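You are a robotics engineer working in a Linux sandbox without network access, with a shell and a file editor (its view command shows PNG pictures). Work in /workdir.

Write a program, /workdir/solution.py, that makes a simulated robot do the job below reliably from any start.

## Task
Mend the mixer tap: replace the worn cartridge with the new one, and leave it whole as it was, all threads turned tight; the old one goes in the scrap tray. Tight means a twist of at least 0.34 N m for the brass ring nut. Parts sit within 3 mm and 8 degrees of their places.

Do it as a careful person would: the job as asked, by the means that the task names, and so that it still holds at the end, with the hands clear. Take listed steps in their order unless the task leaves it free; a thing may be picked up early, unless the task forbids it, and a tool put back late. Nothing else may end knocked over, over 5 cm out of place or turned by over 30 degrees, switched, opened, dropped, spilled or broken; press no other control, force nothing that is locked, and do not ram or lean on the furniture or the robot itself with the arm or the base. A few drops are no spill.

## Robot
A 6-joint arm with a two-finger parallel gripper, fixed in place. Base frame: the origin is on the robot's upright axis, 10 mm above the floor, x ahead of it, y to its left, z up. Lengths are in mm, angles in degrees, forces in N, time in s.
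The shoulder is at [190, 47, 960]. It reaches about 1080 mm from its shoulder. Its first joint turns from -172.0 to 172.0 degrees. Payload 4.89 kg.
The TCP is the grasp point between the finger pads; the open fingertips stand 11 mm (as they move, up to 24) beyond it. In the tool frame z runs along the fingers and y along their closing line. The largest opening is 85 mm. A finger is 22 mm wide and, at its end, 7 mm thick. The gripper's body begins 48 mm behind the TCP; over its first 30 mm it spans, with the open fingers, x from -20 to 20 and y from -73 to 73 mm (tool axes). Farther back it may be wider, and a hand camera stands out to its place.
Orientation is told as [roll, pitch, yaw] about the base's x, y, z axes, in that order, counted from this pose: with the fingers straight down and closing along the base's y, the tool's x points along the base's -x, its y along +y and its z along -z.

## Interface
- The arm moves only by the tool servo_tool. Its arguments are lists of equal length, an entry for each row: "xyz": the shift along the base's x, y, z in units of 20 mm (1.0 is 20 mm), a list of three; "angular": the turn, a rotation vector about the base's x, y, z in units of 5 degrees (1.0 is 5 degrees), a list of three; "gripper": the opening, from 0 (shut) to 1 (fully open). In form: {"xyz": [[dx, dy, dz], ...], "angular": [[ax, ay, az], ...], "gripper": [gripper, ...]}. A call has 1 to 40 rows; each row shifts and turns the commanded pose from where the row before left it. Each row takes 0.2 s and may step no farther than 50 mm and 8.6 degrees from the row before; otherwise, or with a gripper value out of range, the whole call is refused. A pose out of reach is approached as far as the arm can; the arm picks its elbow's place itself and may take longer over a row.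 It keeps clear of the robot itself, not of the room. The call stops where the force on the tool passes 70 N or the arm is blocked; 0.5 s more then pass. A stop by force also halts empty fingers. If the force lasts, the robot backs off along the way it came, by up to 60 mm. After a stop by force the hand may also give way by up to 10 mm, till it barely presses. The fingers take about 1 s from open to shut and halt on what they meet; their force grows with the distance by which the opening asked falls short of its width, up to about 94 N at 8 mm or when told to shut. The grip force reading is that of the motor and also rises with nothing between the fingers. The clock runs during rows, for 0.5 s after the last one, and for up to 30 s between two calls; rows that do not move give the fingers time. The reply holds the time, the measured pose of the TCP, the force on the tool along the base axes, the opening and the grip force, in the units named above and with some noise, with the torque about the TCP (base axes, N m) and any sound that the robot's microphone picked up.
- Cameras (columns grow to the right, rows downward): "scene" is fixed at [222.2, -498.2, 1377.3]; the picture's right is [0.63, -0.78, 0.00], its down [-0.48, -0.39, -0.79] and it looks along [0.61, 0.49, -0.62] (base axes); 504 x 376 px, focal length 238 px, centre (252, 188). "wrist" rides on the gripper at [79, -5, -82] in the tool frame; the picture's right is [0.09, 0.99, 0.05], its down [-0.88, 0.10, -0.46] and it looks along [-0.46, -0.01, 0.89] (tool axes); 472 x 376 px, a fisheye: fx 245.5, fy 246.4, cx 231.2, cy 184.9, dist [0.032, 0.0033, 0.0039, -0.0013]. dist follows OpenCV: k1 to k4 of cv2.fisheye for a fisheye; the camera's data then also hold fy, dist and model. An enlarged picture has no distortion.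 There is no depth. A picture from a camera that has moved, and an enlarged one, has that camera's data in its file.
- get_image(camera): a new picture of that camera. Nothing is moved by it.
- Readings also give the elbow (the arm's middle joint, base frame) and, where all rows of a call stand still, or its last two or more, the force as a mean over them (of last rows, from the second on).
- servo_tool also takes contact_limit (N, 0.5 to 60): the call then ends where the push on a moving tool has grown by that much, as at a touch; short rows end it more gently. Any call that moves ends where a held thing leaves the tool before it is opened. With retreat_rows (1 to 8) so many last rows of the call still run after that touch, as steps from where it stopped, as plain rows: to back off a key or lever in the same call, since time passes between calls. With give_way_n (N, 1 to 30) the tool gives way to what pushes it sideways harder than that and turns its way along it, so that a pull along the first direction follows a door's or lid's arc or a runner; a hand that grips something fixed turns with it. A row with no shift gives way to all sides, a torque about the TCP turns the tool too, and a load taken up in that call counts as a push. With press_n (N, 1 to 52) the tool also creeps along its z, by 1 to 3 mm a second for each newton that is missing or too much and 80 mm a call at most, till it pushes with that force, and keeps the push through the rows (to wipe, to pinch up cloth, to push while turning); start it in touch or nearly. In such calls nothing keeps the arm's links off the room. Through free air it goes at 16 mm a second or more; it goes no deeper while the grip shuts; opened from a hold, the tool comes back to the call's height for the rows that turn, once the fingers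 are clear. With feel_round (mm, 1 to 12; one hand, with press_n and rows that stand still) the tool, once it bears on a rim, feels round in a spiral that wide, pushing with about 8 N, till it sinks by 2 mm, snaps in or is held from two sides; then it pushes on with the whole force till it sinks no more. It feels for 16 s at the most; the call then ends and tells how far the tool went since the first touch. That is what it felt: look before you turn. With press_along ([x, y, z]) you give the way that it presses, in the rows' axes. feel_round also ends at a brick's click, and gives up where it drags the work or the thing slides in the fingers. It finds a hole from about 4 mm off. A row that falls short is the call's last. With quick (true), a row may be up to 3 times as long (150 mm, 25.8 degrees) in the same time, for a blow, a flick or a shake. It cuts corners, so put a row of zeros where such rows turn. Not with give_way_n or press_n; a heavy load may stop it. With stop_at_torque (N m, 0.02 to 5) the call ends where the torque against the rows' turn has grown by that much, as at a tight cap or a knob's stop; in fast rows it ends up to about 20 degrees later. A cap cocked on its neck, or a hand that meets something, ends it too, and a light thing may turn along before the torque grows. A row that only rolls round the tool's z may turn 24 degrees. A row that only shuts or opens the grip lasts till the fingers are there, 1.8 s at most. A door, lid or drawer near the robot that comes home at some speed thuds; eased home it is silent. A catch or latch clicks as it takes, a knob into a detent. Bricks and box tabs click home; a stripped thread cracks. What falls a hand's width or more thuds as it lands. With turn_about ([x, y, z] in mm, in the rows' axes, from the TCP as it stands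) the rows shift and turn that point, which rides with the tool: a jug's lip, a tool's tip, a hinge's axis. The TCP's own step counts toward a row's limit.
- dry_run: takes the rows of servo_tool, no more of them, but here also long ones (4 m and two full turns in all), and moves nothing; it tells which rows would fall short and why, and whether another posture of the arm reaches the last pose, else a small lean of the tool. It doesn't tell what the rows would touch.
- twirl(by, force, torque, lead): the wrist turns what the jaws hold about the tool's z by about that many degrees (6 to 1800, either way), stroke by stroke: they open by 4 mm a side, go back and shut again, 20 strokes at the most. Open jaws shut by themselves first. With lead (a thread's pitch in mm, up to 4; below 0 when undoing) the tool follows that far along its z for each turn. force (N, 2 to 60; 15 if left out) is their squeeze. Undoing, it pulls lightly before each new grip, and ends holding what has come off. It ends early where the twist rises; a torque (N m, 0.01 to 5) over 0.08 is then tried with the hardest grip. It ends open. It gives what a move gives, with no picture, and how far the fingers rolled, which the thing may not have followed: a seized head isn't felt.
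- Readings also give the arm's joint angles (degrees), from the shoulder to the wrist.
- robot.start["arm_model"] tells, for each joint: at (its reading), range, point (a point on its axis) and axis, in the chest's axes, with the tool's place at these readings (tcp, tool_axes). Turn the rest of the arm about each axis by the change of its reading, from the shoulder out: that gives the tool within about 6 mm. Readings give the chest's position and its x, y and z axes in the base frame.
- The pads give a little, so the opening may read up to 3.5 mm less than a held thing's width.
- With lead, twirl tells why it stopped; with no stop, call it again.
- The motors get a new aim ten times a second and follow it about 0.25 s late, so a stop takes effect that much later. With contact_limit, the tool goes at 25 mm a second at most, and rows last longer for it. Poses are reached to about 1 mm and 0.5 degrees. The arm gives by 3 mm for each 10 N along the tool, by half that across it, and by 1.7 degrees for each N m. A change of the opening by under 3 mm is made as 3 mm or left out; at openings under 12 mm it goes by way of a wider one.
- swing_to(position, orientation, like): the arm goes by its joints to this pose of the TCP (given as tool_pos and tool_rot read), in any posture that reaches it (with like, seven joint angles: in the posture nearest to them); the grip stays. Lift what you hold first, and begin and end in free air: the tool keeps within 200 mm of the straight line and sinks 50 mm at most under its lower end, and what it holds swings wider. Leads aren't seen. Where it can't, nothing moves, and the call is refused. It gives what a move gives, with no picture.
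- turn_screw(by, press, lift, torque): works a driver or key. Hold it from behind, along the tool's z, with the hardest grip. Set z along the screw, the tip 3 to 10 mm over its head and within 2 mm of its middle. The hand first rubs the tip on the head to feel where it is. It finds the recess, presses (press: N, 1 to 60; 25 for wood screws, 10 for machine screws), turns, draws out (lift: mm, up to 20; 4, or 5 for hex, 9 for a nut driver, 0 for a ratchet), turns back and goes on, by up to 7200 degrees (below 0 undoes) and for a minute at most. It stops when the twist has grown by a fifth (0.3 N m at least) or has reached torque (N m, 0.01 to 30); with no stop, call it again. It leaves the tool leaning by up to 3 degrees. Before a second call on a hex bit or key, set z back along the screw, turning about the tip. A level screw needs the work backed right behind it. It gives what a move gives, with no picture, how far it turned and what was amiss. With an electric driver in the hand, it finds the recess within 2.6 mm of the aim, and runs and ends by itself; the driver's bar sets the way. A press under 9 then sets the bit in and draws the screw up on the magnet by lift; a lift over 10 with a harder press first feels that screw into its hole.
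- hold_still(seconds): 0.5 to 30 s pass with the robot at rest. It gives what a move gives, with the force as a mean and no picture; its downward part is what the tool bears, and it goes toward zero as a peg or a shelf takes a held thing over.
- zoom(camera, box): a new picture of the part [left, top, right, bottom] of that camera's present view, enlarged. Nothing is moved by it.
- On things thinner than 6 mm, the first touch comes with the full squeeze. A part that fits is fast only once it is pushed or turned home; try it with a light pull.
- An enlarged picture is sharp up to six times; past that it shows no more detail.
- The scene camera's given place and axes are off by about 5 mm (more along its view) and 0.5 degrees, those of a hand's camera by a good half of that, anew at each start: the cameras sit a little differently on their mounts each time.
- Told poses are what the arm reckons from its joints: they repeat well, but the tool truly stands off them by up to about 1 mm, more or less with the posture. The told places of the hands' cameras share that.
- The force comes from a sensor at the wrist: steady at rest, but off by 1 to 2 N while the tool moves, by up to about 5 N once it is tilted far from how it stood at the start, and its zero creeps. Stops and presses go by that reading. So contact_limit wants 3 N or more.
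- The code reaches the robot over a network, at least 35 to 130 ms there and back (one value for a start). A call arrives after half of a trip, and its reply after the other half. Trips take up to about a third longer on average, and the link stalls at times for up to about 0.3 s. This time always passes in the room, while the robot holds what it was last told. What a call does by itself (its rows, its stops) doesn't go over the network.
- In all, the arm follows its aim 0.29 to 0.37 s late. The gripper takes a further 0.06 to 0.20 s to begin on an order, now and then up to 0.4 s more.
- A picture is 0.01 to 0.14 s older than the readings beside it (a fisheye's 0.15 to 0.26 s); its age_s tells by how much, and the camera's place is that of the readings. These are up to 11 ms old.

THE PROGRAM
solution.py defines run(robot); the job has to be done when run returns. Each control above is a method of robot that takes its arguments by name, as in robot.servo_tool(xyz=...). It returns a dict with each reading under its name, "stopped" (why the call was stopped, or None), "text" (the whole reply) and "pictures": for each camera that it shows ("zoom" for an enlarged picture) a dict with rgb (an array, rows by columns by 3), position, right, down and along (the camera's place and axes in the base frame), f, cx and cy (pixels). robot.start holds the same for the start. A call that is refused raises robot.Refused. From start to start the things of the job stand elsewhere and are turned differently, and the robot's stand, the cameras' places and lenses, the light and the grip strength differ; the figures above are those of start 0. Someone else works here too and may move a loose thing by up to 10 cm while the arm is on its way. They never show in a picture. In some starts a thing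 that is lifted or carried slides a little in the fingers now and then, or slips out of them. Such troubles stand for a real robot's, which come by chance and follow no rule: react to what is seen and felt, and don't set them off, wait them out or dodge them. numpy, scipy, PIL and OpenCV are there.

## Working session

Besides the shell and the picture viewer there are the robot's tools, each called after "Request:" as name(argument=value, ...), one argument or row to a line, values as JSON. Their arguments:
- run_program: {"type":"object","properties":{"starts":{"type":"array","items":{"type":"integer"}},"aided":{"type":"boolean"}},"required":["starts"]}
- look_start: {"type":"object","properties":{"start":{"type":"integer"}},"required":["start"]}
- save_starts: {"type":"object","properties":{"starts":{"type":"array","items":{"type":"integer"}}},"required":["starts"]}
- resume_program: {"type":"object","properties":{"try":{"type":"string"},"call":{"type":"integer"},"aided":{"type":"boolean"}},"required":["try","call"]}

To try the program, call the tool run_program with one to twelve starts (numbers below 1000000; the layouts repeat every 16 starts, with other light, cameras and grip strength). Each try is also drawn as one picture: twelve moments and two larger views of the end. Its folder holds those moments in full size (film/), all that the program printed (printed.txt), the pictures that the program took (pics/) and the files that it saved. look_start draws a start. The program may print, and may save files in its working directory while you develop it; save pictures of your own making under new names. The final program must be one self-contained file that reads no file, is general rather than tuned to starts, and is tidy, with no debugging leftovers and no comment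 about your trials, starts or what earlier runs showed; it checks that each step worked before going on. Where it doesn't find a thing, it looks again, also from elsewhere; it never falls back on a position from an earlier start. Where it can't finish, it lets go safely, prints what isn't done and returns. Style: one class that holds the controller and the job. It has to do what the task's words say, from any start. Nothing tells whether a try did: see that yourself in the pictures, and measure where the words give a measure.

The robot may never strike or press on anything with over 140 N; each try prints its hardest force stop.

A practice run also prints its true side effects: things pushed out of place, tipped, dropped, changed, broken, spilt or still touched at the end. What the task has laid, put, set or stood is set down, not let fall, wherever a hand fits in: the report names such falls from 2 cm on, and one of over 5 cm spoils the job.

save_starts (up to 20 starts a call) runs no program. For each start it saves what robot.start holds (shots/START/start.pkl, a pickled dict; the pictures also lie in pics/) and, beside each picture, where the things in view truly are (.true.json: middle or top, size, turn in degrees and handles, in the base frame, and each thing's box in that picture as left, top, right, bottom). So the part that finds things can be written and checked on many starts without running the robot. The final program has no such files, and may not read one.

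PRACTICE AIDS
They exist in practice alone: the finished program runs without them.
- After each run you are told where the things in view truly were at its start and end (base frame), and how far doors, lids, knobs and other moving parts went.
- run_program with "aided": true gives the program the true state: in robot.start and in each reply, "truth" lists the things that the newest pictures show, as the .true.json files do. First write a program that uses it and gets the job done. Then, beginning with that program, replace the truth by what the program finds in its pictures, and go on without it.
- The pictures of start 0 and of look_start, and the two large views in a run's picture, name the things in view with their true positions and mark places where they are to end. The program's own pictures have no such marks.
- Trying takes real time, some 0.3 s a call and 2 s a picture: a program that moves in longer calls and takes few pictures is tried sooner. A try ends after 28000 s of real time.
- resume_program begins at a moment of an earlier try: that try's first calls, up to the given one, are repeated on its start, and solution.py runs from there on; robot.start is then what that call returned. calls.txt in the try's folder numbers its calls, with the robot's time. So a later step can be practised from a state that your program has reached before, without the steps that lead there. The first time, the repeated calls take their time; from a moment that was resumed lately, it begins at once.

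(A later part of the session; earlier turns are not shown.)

Request:
run_program(
  starts=[100,101,102,103,104,105,106,107,108,109,110,111],
)

```text
start 100: the program ran to its end; ended at 810 s after 398 calls; force stops 0; side effects: none; picture: runs/037_start100/film.png
truly, at the start (base frame, mm): new cartridge middle [708.0, 91.0, 692.0], turned -11.0 degrees; chrome dome middle [667.0, 307.0, 751.0], turned -47.0 degrees; tap lever middle [644.0, 286.0, 793.0], turned -47.0 degrees; scrap top [482.0, 443.0, 658.0], turned -35.0 degrees; scrap tray middle [482.0, 443.0, 667.0], turned -35.0 degrees
truly, at the end (base frame, mm): chrome dome middle [667.0, 307.0, 751.0], turned -43.0 degrees; tap lever middle [643.0, 286.0, 793.0], turned -48.0 degrees; worn cartridge middle [482.0, 446.0, 696.0], turned -44.0 degrees; scrap top [482.0, 443.0, 658.0], turned -35.0 degrees; scrap tray middle [482.0, 443.0, 667.0], turned -35.0 degrees; leaflet middle [909.0, 390.0, 776.0], turned -38.0 degrees
The tap is mended.

start 101: the program ran to its end; ended at 828 s after 409 calls; force stops 0; side effects: none; picture: runs/037_start101/film.png
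truly, at the start (base frame, mm): new cartridge middle [978.0, -161.0, 682.0], turned -79.0 degrees; chrome dome middle [851.0, -226.0, 737.0], turned -91.0 degrees; tap lever middle [822.0, -225.0, 776.0], turned -91.0 degrees; scrap top [886.0, -11.0, 650.0], turned -68.0 degrees
truly, at the end (base frame, mm): chrome dome middle [851.0, -226.0, 737.0], turned -89.0 degrees; tap lever middle [822.0, -225.0, 776.0], turned -92.0 degrees; worn cartridge middle [887.0, -11.0, 686.0], turned -73.0 degrees; scrap top [886.0, -11.0, 650.0], turned -68.0 degrees; scrap tray middle [886.0, -11.0, 660.0], turned -68.0 degrees; leaflet middle [1122.0, -226.0, 769.0], turned -95.0 degrees
The tap is mended.

start 102: the program ran to its end; ended at 826 s after 397 calls; force stops 0; side effects: none; picture: runs/037_start102/film.png
truly, at the start (base frame, mm): new cartridge middle [835.0, -343.0, 869.0], turned -45.0 degrees; chrome dome middle [824.0, -214.0, 932.0], turned -90.0 degrees; tap lever middle [790.0, -214.0, 973.0], turned -90.0 degrees; scrap top [826.0, -1.0, 834.0], turned -102.0 degrees
truly, at the end (base frame, mm): chrome dome middle [824.0, -214.0, 930.0], turned -86.0 degrees; tap lever middle [790.0, -213.0, 973.0], turned -91.0 degrees; worn cartridge middle [829.0, 1.0, 873.0], turned -89.0 degrees; scrap top [826.0, -1.0, 834.0], turned -102.0 degrees; scrap tray middle [826.0, -1.0, 844.0], turned -102.0 degrees; leaflet middle [1121.0, -154.0, 973.0], turned -81.0 degrees
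The tap is mended.

start 103: the program ran to its end; ended at 783 s after 385 calls; force stops 0; side effects: none; picture: runs/037_start103/film.png
truly, at the start (base frame, mm): new cartridge middle [682.0, -378.0, 722.0], turned 136.0 degrees; chrome dome middle [791.0, -218.0, 779.0], turned -89.0 degrees; tap lever middle [761.0, -218.0, 819.0], turned -89.0 degrees; scrap top [780.0, 8.0, 689.0], turned -112.0 degrees
truly, at the end (base frame, mm): chrome dome middle [791.0, -218.0, 779.0], turned -87.0 degrees; tap lever middle [761.0, -219.0, 819.0], turned -88.0 degrees; worn cartridge middle [781.0, 10.0, 726.0], turned -89.0 degrees; scrap top [780.0, 8.0, 689.0], turned -112.0 degrees; leaflet middle [984.0, -285.0, 820.0], turned -99.0 degrees; scrap tray middle [780.0, 8.0, 699.0], turned -112.0 degrees
The tap is mended.

start 104: the program ran to its end; ended at 838 s after 393 calls; force stops 0; side effects: none; picture: runs/037_start104/film.png
truly, at the start (base frame, mm): new cartridge middle [856.0, -470.0, 798.0], turned 158.0 degrees; chrome dome middle [821.0, -303.0, 851.0], turned -93.0 degrees; tap lever middle [792.0, -302.0, 888.0], turned -93.0 degrees; scrap top [741.0, -24.0, 768.0], turned -56.0 degrees
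truly, at the end (base frame, mm): chrome dome middle [821.0, -303.0, 851.0], turned -91.0 degrees; tap lever middle [792.0, -301.0, 888.0], turned -94.0 degrees; worn cartridge middle [744.0, -24.0, 802.0], turned -86.0 degrees; scrap top [741.0, -25.0, 768.0], turned -56.0 degrees; scrap tray middle [741.0, -25.0, 778.0], turned -56.0 degrees; leaflet middle [1111.0, -301.0, 888.0], turned -80.0 degrees
The tap is mended.

start 105: the program ran to its end; ended at 894 s after 435 calls; force stops 0; side effects: none; picture: runs/037_start105/film.png
truly, at the start (base frame, mm): new cartridge middle [715.0, -322.0, 676.0], turned -92.0 degrees; chrome dome middle [814.0, -216.0, 731.0], turned -85.0 degrees; tap lever middle [783.0, -219.0, 770.0], turned -85.0 degrees; scrap top [789.0, 45.0, 644.0], turned -99.0 degrees
truly, at the end (base frame, mm): chrome dome middle [814.0, -216.0, 731.0], turned -81.0 degrees; tap lever middle [783.0, -219.0, 770.0], turned -85.0 degrees; worn cartridge middle [791.0, 47.0, 679.0], turned -74.0 degrees; scrap top [789.0, 45.0, 644.0], turned -99.0 degrees; scrap tray middle [789.0, 45.0, 653.0], turned -99.0 degrees; leaflet middle [1081.0, -163.0, 755.0], turned -87.0 degrees
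Trying again: stopped in row 5: the held thing left the tool; the commanded pose is now the measured one
The tap is mended.

start 106: the program ran to its end; ended at 751 s after 381 calls; force stops 0; side effects: none; picture: runs/037_start106/film.png
truly, at the start (base frame, mm): new cartridge middle [848.0, -200.0, 693.0], turned -166.0 degrees; chrome dome middle [793.0, -102.0, 747.0], turned -87.0 degrees; tap lever middle [762.0, -104.0, 786.0], turned -87.0 degrees; scrap top [630.0, 16.0, 662.0], turned -87.0 degrees; scrap tray middle [630.0, 16.0, 672.0], turned -87.0 degrees; warm light bulb box middle [770.0, -345.0, 707.0], turned -115.0 degrees
truly, at the end (base frame, mm): chrome dome middle [793.0, -102.0, 747.0], turned -87.0 degrees; tap lever middle [762.0, -104.0, 786.0], turned -87.0 degrees; worn cartridge middle [631.0, 18.0, 697.0], turned -92.0 degrees; scrap top [630.0, 16.0, 662.0], turned -87.0 degrees; scrap tray middle [630.0, 16.0, 672.0], turned -87.0 degrees; warm light bulb box middle [770.0, -345.0, 707.0], turned -115.0 degrees; leaflet middle [1036.0, -124.0, 777.0], turned -101.0 degrees
The tap is mended.

start 107: the program ran to its end; ended at 837 s after 422 calls; force stops 0; side effects: none; picture: runs/037_start107/film.png
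truly, at the start (base frame, mm): new cartridge middle [785.0, -380.0, 819.0], turned 99.0 degrees; chrome dome middle [821.0, -234.0, 879.0], turned -93.0 degrees; tap lever middle [788.0, -232.0, 922.0], turned -93.0 degrees; scrap top [716.0, 47.0, 784.0], turned -48.0 degrees; scrap tray middle [716.0, 47.0, 794.0], turned -48.0 degrees
truly, at the end (base frame, mm): chrome dome middle [821.0, -234.0, 879.0], turned -89.0 degrees; tap lever middle [788.0, -232.0, 922.0], turned -93.0 degrees; worn cartridge middle [719.0, 48.0, 823.0], turned -88.0 degrees; scrap top [716.0, 47.0, 784.0], turned -48.0 degrees; scrap tray middle [716.0, 47.0, 794.0], turned -48.0 degrees
The tap is mended.

start 108: the program ran to its end; ended at 840 s after 387 calls; force stops 0; side effects: none; picture: runs/037_start108/film.png
truly, at the start (base frame, mm): new cartridge middle [816.0, -418.0, 843.0], turned 163.0 degrees; chrome dome middle [788.0, -321.0, 903.0], turned -86.0 degrees; tap lever middle [755.0, -324.0, 945.0], turned -86.0 degrees; scrap top [766.0, -77.0, 809.0], turned -109.0 degrees; enamel toothpaste tube middle [571.0, -132.0, 889.0], turned 167.0 degrees
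truly, at the end (base frame, mm): chrome dome middle [788.0, -321.0, 903.0], turned -87.0 degrees; tap lever middle [755.0, -324.0, 945.0], turned -85.0 degrees; worn cartridge middle [769.0, -74.0, 847.0], turned -75.0 degrees; scrap top [766.0, -77.0, 809.0], turned -109.0 degrees; enamel toothpaste tube middle [571.0, -132.0, 889.0], turned 167.0 degrees; scrap tray middle [766.0, -77.0, 820.0], turned -109.0 degrees; leaflet middle [1037.0, -249.0, 953.0], turned -93.0 degrees
The tap is mended.

start 109: the program ran to its end; ended at 819 s after 409 calls; force stops 0; side effects: none; picture: runs/037_start109/film.png
truly, at the start (base frame, mm): new cartridge middle [453.0, -509.0, 764.0], turned -58.0 degrees; chrome dome middle [689.0, -446.0, 820.0], turned -174.0 degrees; tap lever middle [686.0, -415.0, 860.0], turned -174.0 degrees; scrap top [854.0, -346.0, 732.0], turned -150.0 degrees; stain powder tub middle [375.0, -312.0, 791.0], turned 53.0 degrees
truly, at the end (base frame, mm): chrome dome middle [689.0, -446.0, 820.0], turned -175.0 degrees; tap lever middle [686.0, -415.0, 860.0], turned -173.0 degrees; worn cartridge middle [857.0, -347.0, 768.0], turned -165.0 degrees; scrap top [854.0, -346.0, 732.0], turned -150.0 degrees; leaflet middle [626.0, -677.0, 854.0], turned 174.0 degrees; stain powder tub middle [375.0, -312.0, 791.0], turned 53.0 degrees; scrap tray middle [854.0, -346.0, 742.0], turned -150.0 degrees
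The tap is mended.

start 110: the program ran to its end; ended at 805 s after 399 calls; force stops 0; side effects: none; picture: runs/037_start110/film.png
truly, at the start (base frame, mm): new cartridge middle [606.0, -545.0, 754.0], turned -12.0 degrees; chrome dome middle [722.0, -296.0, 806.0], turned -90.0 degrees; tap lever middle [692.0, -296.0, 842.0], turned -90.0 degrees; scrap top [613.0, -169.0, 725.0], turned -71.0 degrees; enamel toothpaste tube middle [567.0, -433.0, 796.0], turned -22.0 degrees; scrap tray middle [613.0, -169.0, 735.0], turned -71.0 degrees
truly, at the end (base frame, mm): chrome dome middle [722.0, -296.0, 806.0], turned -90.0 degrees; tap lever middle [692.0, -296.0, 842.0], turned -90.0 degrees; worn cartridge middle [613.0, -167.0, 758.0], turned -73.0 degrees; scrap top [613.0, -169.0, 725.0], turned -71.0 degrees; enamel toothpaste tube middle [567.0, -433.0, 796.0], turned -22.0 degrees; scrap tray middle [613.0, -169.0, 735.0], turned -71.0 degrees; mint foot cream tube middle [798.0, -143.0, 782.0], turned 173.0 degrees; tropical insect spray can middle [766.0, -462.0, 790.0], turned -176.0 degrees; leaflet middle [1006.0, -278.0, 851.0], turned -99.0 degrees
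The tap is mended.

start 111: the program ran to its end; ended at 792 s after 376 calls; force stops 0; side effects: none; picture: runs/037_start111/film.png
truly, at the start (base frame, mm): new cartridge middle [774.0, -302.0, 720.0], turned 25.0 degrees; chrome dome middle [771.0, -157.0, 776.0], turned -87.0 degrees; tap lever middle [739.0, -159.0, 815.0], turned -87.0 degrees; scrap top [711.0, 86.0, 689.0], turned -68.0 degrees; scrap tray middle [711.0, 86.0, 698.0], turned -68.0 degrees
truly, at the end (base frame, mm): chrome dome middle [771.0, -157.0, 776.0], turned -84.0 degrees; tap lever middle [739.0, -158.0, 815.0], turned -88.0 degrees; worn cartridge middle [713.0, 89.0, 724.0], turned -75.0 degrees; scrap top [711.0, 86.0, 689.0], turned -68.0 degrees; scrap tray middle [711.0, 86.0, 698.0], turned -68.0 degrees; leaflet middle [1012.0, -157.0, 809.0], turned -104.0 degrees
The tap is mended.
```

```bash
cd /workdir && cmp solution.py /tmp/plain_037.py && echo same && wc -l solution.py && ls runs | tail -15 && grep -n -i -E "truth|open\(|pickle|imwrite|debug" solution.py | head
```

```text
same
2058 solution.py
036_start95
036_start96
036_start98
037_start100
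037_start101
037_start102
037_start103
037_start104
037_start105
037_start106
037_start107
037_start108
037_start109
037_start110
037_start111
```

```bash
cd /workdir && cat runs/037_start105/printed.txt | tail -40; ls runs/037_start105
```

```text
Trying again: stopped in row 5: the held thing left the tool; the commanded pose is now the measured one
The tap is mended.
calls.txt
film
film.png
pics
printed.txt
solution.py
```

View /workdir/runs/037_start105/film.png

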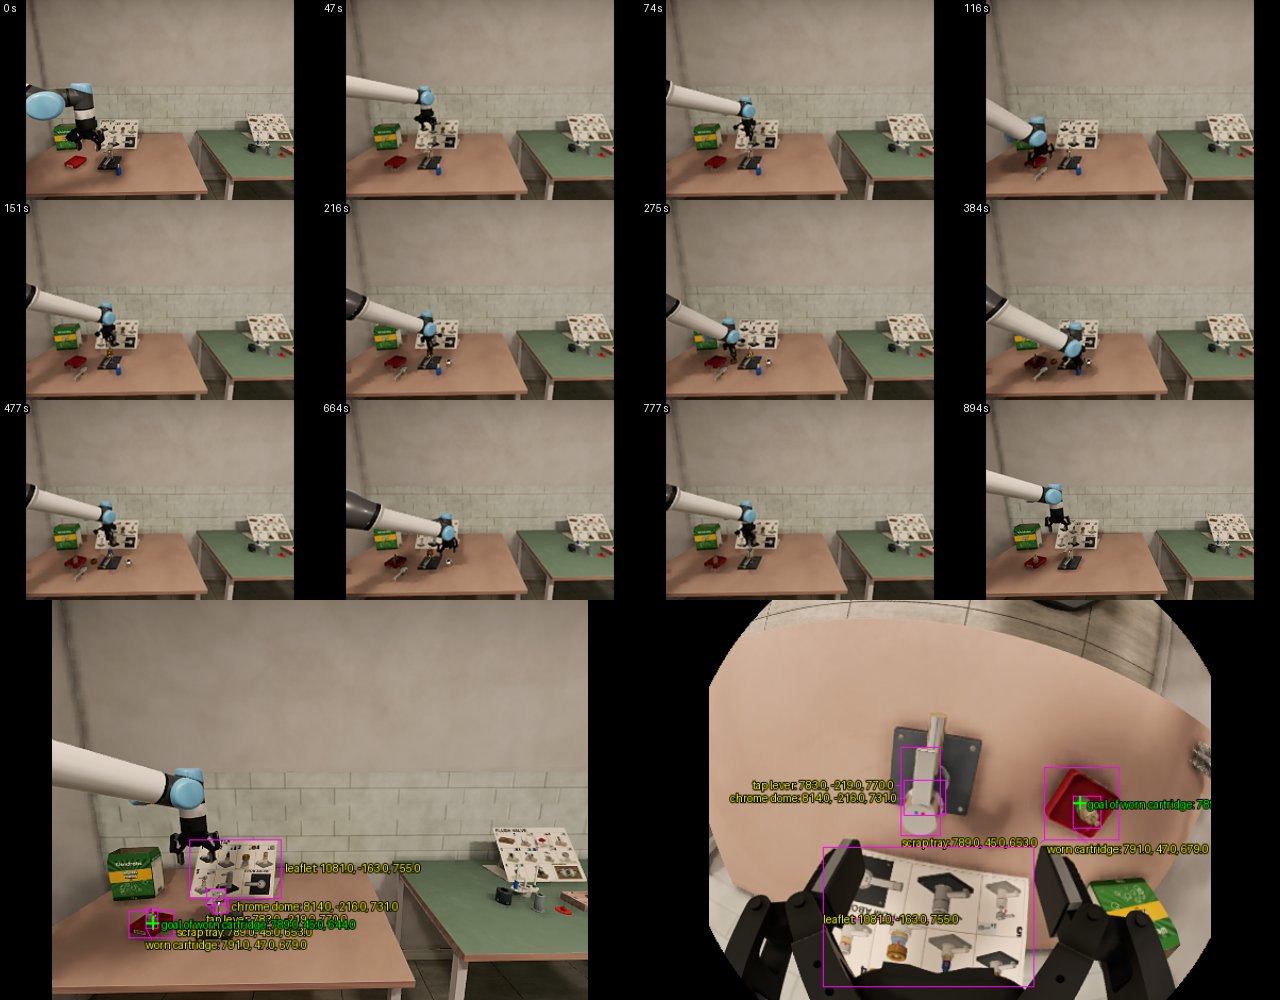

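```bash
cd /workdir && cat dev/sum.sh; grep -n "held thing" runs/037_start105/calls.txt | head
```

```text
#!/bin/bash
for d in /workdir/runs/$1_start*; do echo "== ${d##*start}: $(sed -n '/PRINTED/,$p' $d/log.txt | tail -n +2 | sed -E 's/Trying again: //; s/in row [0-9]+: //' | cut -c1-46 | uniq -c | awk '{$1=$1; printf "%s; ", $0}')"; grep '= inspect' $d/log.txt | tail -1 | cut -c1-150; done
```

Request:
run_program(
  starts=[112,113,114,339,128,129,130,355,144,145,146,371],
)

```text
start 112: the program ran to its end; ended at 801 s after 402 calls; force stops 0; side effects: none; picture: runs/038_start112/film.png
truly, at the start (base frame, mm): new cartridge middle [933.0, -264.0, 788.0], turned -32.0 degrees; chrome dome middle [888.0, -180.0, 844.0], turned -86.0 degrees; tap lever middle [857.0, -182.0, 883.0], turned -86.0 degrees; scrap top [815.0, 5.0, 756.0], turned -78.0 degrees
truly, at the end (base frame, mm): chrome dome middle [888.0, -180.0, 844.0], turned -86.0 degrees; tap lever middle [857.0, -182.0, 883.0], turned -87.0 degrees; worn cartridge middle [816.0, 7.0, 792.0], turned -66.0 degrees; scrap top [815.0, 5.0, 756.0], turned -78.0 degrees; scrap tray middle [815.0, 5.0, 766.0], turned -78.0 degrees; enamel toothpaste tube middle [835.0, -424.0, 829.0], turned -65.0 degrees; leaflet middle [1138.0, -81.0, 870.0], turned -93.0 degrees
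The tap is mended.

start 113: the program ran to its end; ended at 932 s after 450 calls; force stops 0; side effects: none; picture: runs/038_start113/film.png
truly, at the start (base frame, mm): new cartridge middle [888.0, -405.0, 706.0], turned 177.0 degrees; chrome dome middle [868.0, -277.0, 759.0], turned -90.0 degrees; tap lever middle [839.0, -277.0, 797.0], turned -90.0 degrees; scrap top [819.0, -58.0, 676.0], turned -53.0 degrees; mint foot cream tube middle [688.0, -311.0, 735.0], turned -71.0 degrees
truly, at the end (base frame, mm): chrome dome middle [868.0, -277.0, 759.0], turned -88.0 degrees; tap lever middle [839.0, -276.0, 797.0], turned -91.0 degrees; worn cartridge middle [821.0, -56.0, 710.0], turned -74.0 degrees; scrap top [819.0, -58.0, 676.0], turned -53.0 degrees; mint foot cream tube middle [688.0, -311.0, 735.0], turned -71.0 degrees; scrap tray middle [819.0, -58.0, 686.0], turned -53.0 degrees; leaflet middle [1099.0, -182.0, 794.0], turned -76.0 degrees
Trying again: stopped in row 9: the held thing left the tool; the commanded pose is now the measured one
The tap is mended.

start 114: the program ran to its end; ended at 826 s after 395 calls; force stops 0; side effects: none; picture: runs/038_start114/film.png
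truly, at the start (base frame, mm): new cartridge middle [848.0, -347.0, 776.0], turned -172.0 degrees; chrome dome middle [728.0, -351.0, 839.0], turned -91.0 degrees; tap lever middle [694.0, -350.0, 883.0], turned -91.0 degrees; scrap top [720.0, -43.0, 741.0], turned -82.0 degrees; scrap tray middle [720.0, -43.0, 751.0], turned -82.0 degrees
truly, at the end (base frame, mm): chrome dome middle [728.0, -351.0, 839.0], turned -95.0 degrees; tap lever middle [694.0, -350.0, 883.0], turned -92.0 degrees; worn cartridge middle [723.0, -41.0, 780.0], turned -91.0 degrees; scrap top [720.0, -43.0, 741.0], turned -82.0 degrees; tropical insect spray can middle [761.0, -551.0, 814.0], turned 119.0 degrees; scrap tray middle [720.0, -43.0, 751.0], turned -82.0 degrees; leaflet middle [1041.0, -367.0, 874.0], turned -101.0 degrees
The tap is mended.

start 339: the program ran to its end; ended at 1068 s after 527 calls; force stops 0; side effects: none; picture: runs/038_start339/film.png
truly, at the start (base frame, mm): new cartridge middle [28.0, -814.0, 872.0], turned 175.0 degrees; chrome dome middle [195.0, -736.0, 934.0], turned -140.0 degrees; tap lever middle [173.0, -710.0, 978.0], turned -140.0 degrees; scrap top [405.0, -557.0, 836.0], turned -180.0 degrees
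truly, at the end (base frame, mm): chrome dome middle [195.0, -736.0, 934.0], turned -136.0 degrees; tap lever middle [173.0, -710.0, 978.0], turned -141.0 degrees; worn cartridge middle [407.0, -557.0, 876.0], turned -135.0 degrees; scrap top [405.0, -557.0, 836.0], turned -180.0 degrees; leaflet middle [336.0, -908.0, 978.0], turned -140.0 degrees; scrap tray middle [405.0, -557.0, 847.0], turned -180.0 degrees
The tap is mended.

start 128: the program ran to its end; ended at 844 s after 392 calls; force stops 0; side effects: none; picture: runs/038_start128/film.png
truly, at the start (base frame, mm): new cartridge middle [933.0, -264.0, 788.0], turned -32.0 degrees; chrome dome middle [888.0, -180.0, 844.0], turned -86.0 degrees; tap lever middle [857.0, -182.0, 883.0], turned -86.0 degrees; scrap top [815.0, 5.0, 756.0], turned -78.0 degrees
truly, at the end (base frame, mm): chrome dome middle [888.0, -180.0, 844.0], turned -86.0 degrees; tap lever middle [857.0, -182.0, 883.0], turned -88.0 degrees; worn cartridge middle [817.0, 6.0, 792.0], turned -75.0 degrees; scrap top [815.0, 5.0, 756.0], turned -78.0 degrees; curl shampoo bottle middle [708.0, -208.0, 840.0], turned 7.0 degrees; scrap tray middle [815.0, 5.0, 766.0], turned -78.0 degrees; leaflet middle [1138.0, -81.0, 870.0], turned -93.0 degrees
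The tap is mended.

start 129: the program ran to its end; ended at 890 s after 412 calls; force stops 0; side effects: none; picture: runs/038_start129/film.png
truly, at the start (base frame, mm): new cartridge middle [887.0, -405.0, 706.0], turned 177.0 degrees; chrome dome middle [868.0, -277.0, 759.0], turned -90.0 degrees; tap lever middle [839.0, -277.0, 797.0], turned -90.0 degrees; scrap top [819.0, -58.0, 676.0], turned -53.0 degrees
truly, at the end (base frame, mm): chrome dome middle [868.0, -277.0, 759.0], turned -90.0 degrees; tap lever middle [839.0, -277.0, 797.0], turned -90.0 degrees; worn cartridge middle [820.0, -56.0, 710.0], turned -90.0 degrees; scrap top [819.0, -58.0, 676.0], turned -53.0 degrees; warm light bulb box middle [788.0, -494.0, 723.0], turned 69.0 degrees; scrap tray middle [819.0, -58.0, 686.0], turned -53.0 degrees; leaflet middle [1099.0, -183.0, 794.0], turned -76.0 degrees
The tap is mended.

start 130: the program ran to its end; ended at 796 s after 384 calls; force stops 0; side effects: none; picture: runs/038_start130/film.png
truly, at the start (base frame, mm): new cartridge middle [848.0, -346.0, 776.0], turned -172.0 degrees; chrome dome middle [728.0, -351.0, 839.0], turned -91.0 degrees; tap lever middle [694.0, -350.0, 883.0], turned -91.0 degrees; scrap top [720.0, -43.0, 741.0], turned -82.0 degrees
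truly, at the end (base frame, mm): chrome dome middle [728.0, -351.0, 839.0], turned -90.0 degrees; tap lever middle [694.0, -350.0, 883.0], turned -92.0 degrees; worn cartridge middle [723.0, -43.0, 780.0], turned -90.0 degrees; scrap top [720.0, -43.0, 741.0], turned -82.0 degrees; scrap tray middle [720.0, -43.0, 751.0], turned -82.0 degrees; leaflet middle [1042.0, -366.0, 874.0], turned -101.0 degrees
The tap is mended.

start 355: the program ran to its end; ended at 918 s after 432 calls; force stops 0; side effects: none; picture: runs/038_start355/film.png
truly, at the start (base frame, mm): new cartridge middle [28.0, -814.0, 872.0], turned 175.0 degrees; chrome dome middle [195.0, -736.0, 934.0], turned -140.0 degrees; tap lever middle [173.0, -710.0, 978.0], turned -140.0 degrees; scrap top [405.0, -557.0, 836.0], turned -180.0 degrees
truly, at the end (base frame, mm): chrome dome middle [195.0, -736.0, 934.0], turned -141.0 degrees; tap lever middle [173.0, -710.0, 978.0], turned -141.0 degrees; worn cartridge middle [409.0, -557.0, 876.0], turned -136.0 degrees; scrap top [405.0, -557.0, 836.0], turned -180.0 degrees; leaflet middle [336.0, -908.0, 978.0], turned -140.0 degrees; scrap tray middle [405.0, -557.0, 847.0], turned -180.0 degrees
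The tap is mended.

start 144: the program ran to its end; ended at 850 s after 413 calls; force stops 0; side effects: none; picture: runs/038_start144/film.png
truly, at the start (base frame, mm): new cartridge middle [933.0, -264.0, 788.0], turned -32.0 degrees; chrome dome middle [888.0, -180.0, 844.0], turned -86.0 degrees; tap lever middle [857.0, -182.0, 883.0], turned -86.0 degrees; scrap top [815.0, 5.0, 756.0], turned -78.0 degrees
truly, at the end (base frame, mm): chrome dome middle [888.0, -180.0, 844.0], turned -127.0 degrees; tap lever middle [857.0, -182.0, 883.0], turned -87.0 degrees; worn cartridge middle [817.0, 6.0, 792.0], turned -73.0 degrees; scrap top [815.0, 5.0, 756.0], turned -78.0 degrees; scrap tray middle [815.0, 5.0, 766.0], turned -78.0 degrees; toilet brush middle [1041.0, -401.0, 936.0], turned -125.0 degrees; leaflet middle [1138.0, -81.0, 870.0], turned -93.0 degrees
The tap is mended.

start 145: the program ran to its end; ended at 790 s after 401 calls; force stops 0; side effects: none; picture: runs/038_start145/film.png
truly, at the start (base frame, mm): new cartridge middle [887.0, -405.0, 706.0], turned 177.0 degrees; chrome dome middle [868.0, -277.0, 759.0], turned -90.0 degrees; tap lever middle [839.0, -277.0, 797.0], turned -90.0 degrees; scrap top [819.0, -58.0, 676.0], turned -53.0 degrees
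truly, at the end (base frame, mm): chrome dome middle [868.0, -277.0, 759.0], turned -88.0 degrees; tap lever middle [839.0, -276.0, 797.0], turned -92.0 degrees; worn cartridge middle [821.0, -56.0, 710.0], turned -74.0 degrees; scrap top [820.0, -58.0, 676.0], turned -53.0 degrees; warm light bulb box middle [788.0, -494.0, 723.0], turned 69.0 degrees; scrap tray middle [820.0, -58.0, 686.0], turned -53.0 degrees; leaflet middle [1099.0, -183.0, 794.0], turned -76.0 degrees
The tap is mended.

start 146: the program ran to its end; ended at 842 s after 413 calls; force stops 0; side effects: none; picture: runs/038_start146/film.png
truly, at the start (base frame, mm): new cartridge middle [848.0, -347.0, 776.0], turned -172.0 degrees; chrome dome middle [728.0, -351.0, 839.0], turned -91.0 degrees; tap lever middle [694.0, -350.0, 883.0], turned -91.0 degrees; scrap top [720.0, -43.0, 741.0], turned -82.0 degrees; scrap tray middle [720.0, -43.0, 751.0], turned -82.0 degrees
truly, at the end (base frame, mm): chrome dome middle [728.0, -351.0, 839.0], turned -93.0 degrees; tap lever middle [694.0, -350.0, 883.0], turned -91.0 degrees; worn cartridge middle [723.0, -43.0, 780.0], turned -90.0 degrees; scrap top [720.0, -43.0, 741.0], turned -82.0 degrees; scrap tray middle [720.0, -43.0, 751.0], turned -82.0 degrees; leaflet middle [1041.0, -367.0, 874.0], turned -101.0 degrees
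The tap is mended.

start 371: the program ran to its end; ended at 1061 s after 557 calls; force stops 0; side effects: none; picture: runs/038_start371/film.png
truly, at the start (base frame, mm): new cartridge middle [28.0, -814.0, 872.0], turned 175.0 degrees; chrome dome middle [195.0, -736.0, 934.0], turned -140.0 degrees; tap lever middle [173.0, -710.0, 978.0], turned -140.0 degrees; scrap top [405.0, -557.0, 836.0], turned -180.0 degrees
truly, at the end (base frame, mm): chrome dome middle [195.0, -736.0, 934.0], turned 160.0 degrees; tap lever middle [173.0, -710.0, 978.0], turned -141.0 degrees; worn cartridge middle [407.0, -556.0, 876.0], turned -134.0 degrees; scrap top [405.0, -557.0, 836.0], turned -180.0 degrees; leaflet middle [336.0, -908.0, 978.0], turned -140.0 degrees; scrap tray middle [405.0, -557.0, 847.0], turned -180.0 degrees
Trying again: the dome has been moved
The tap is mended.
```

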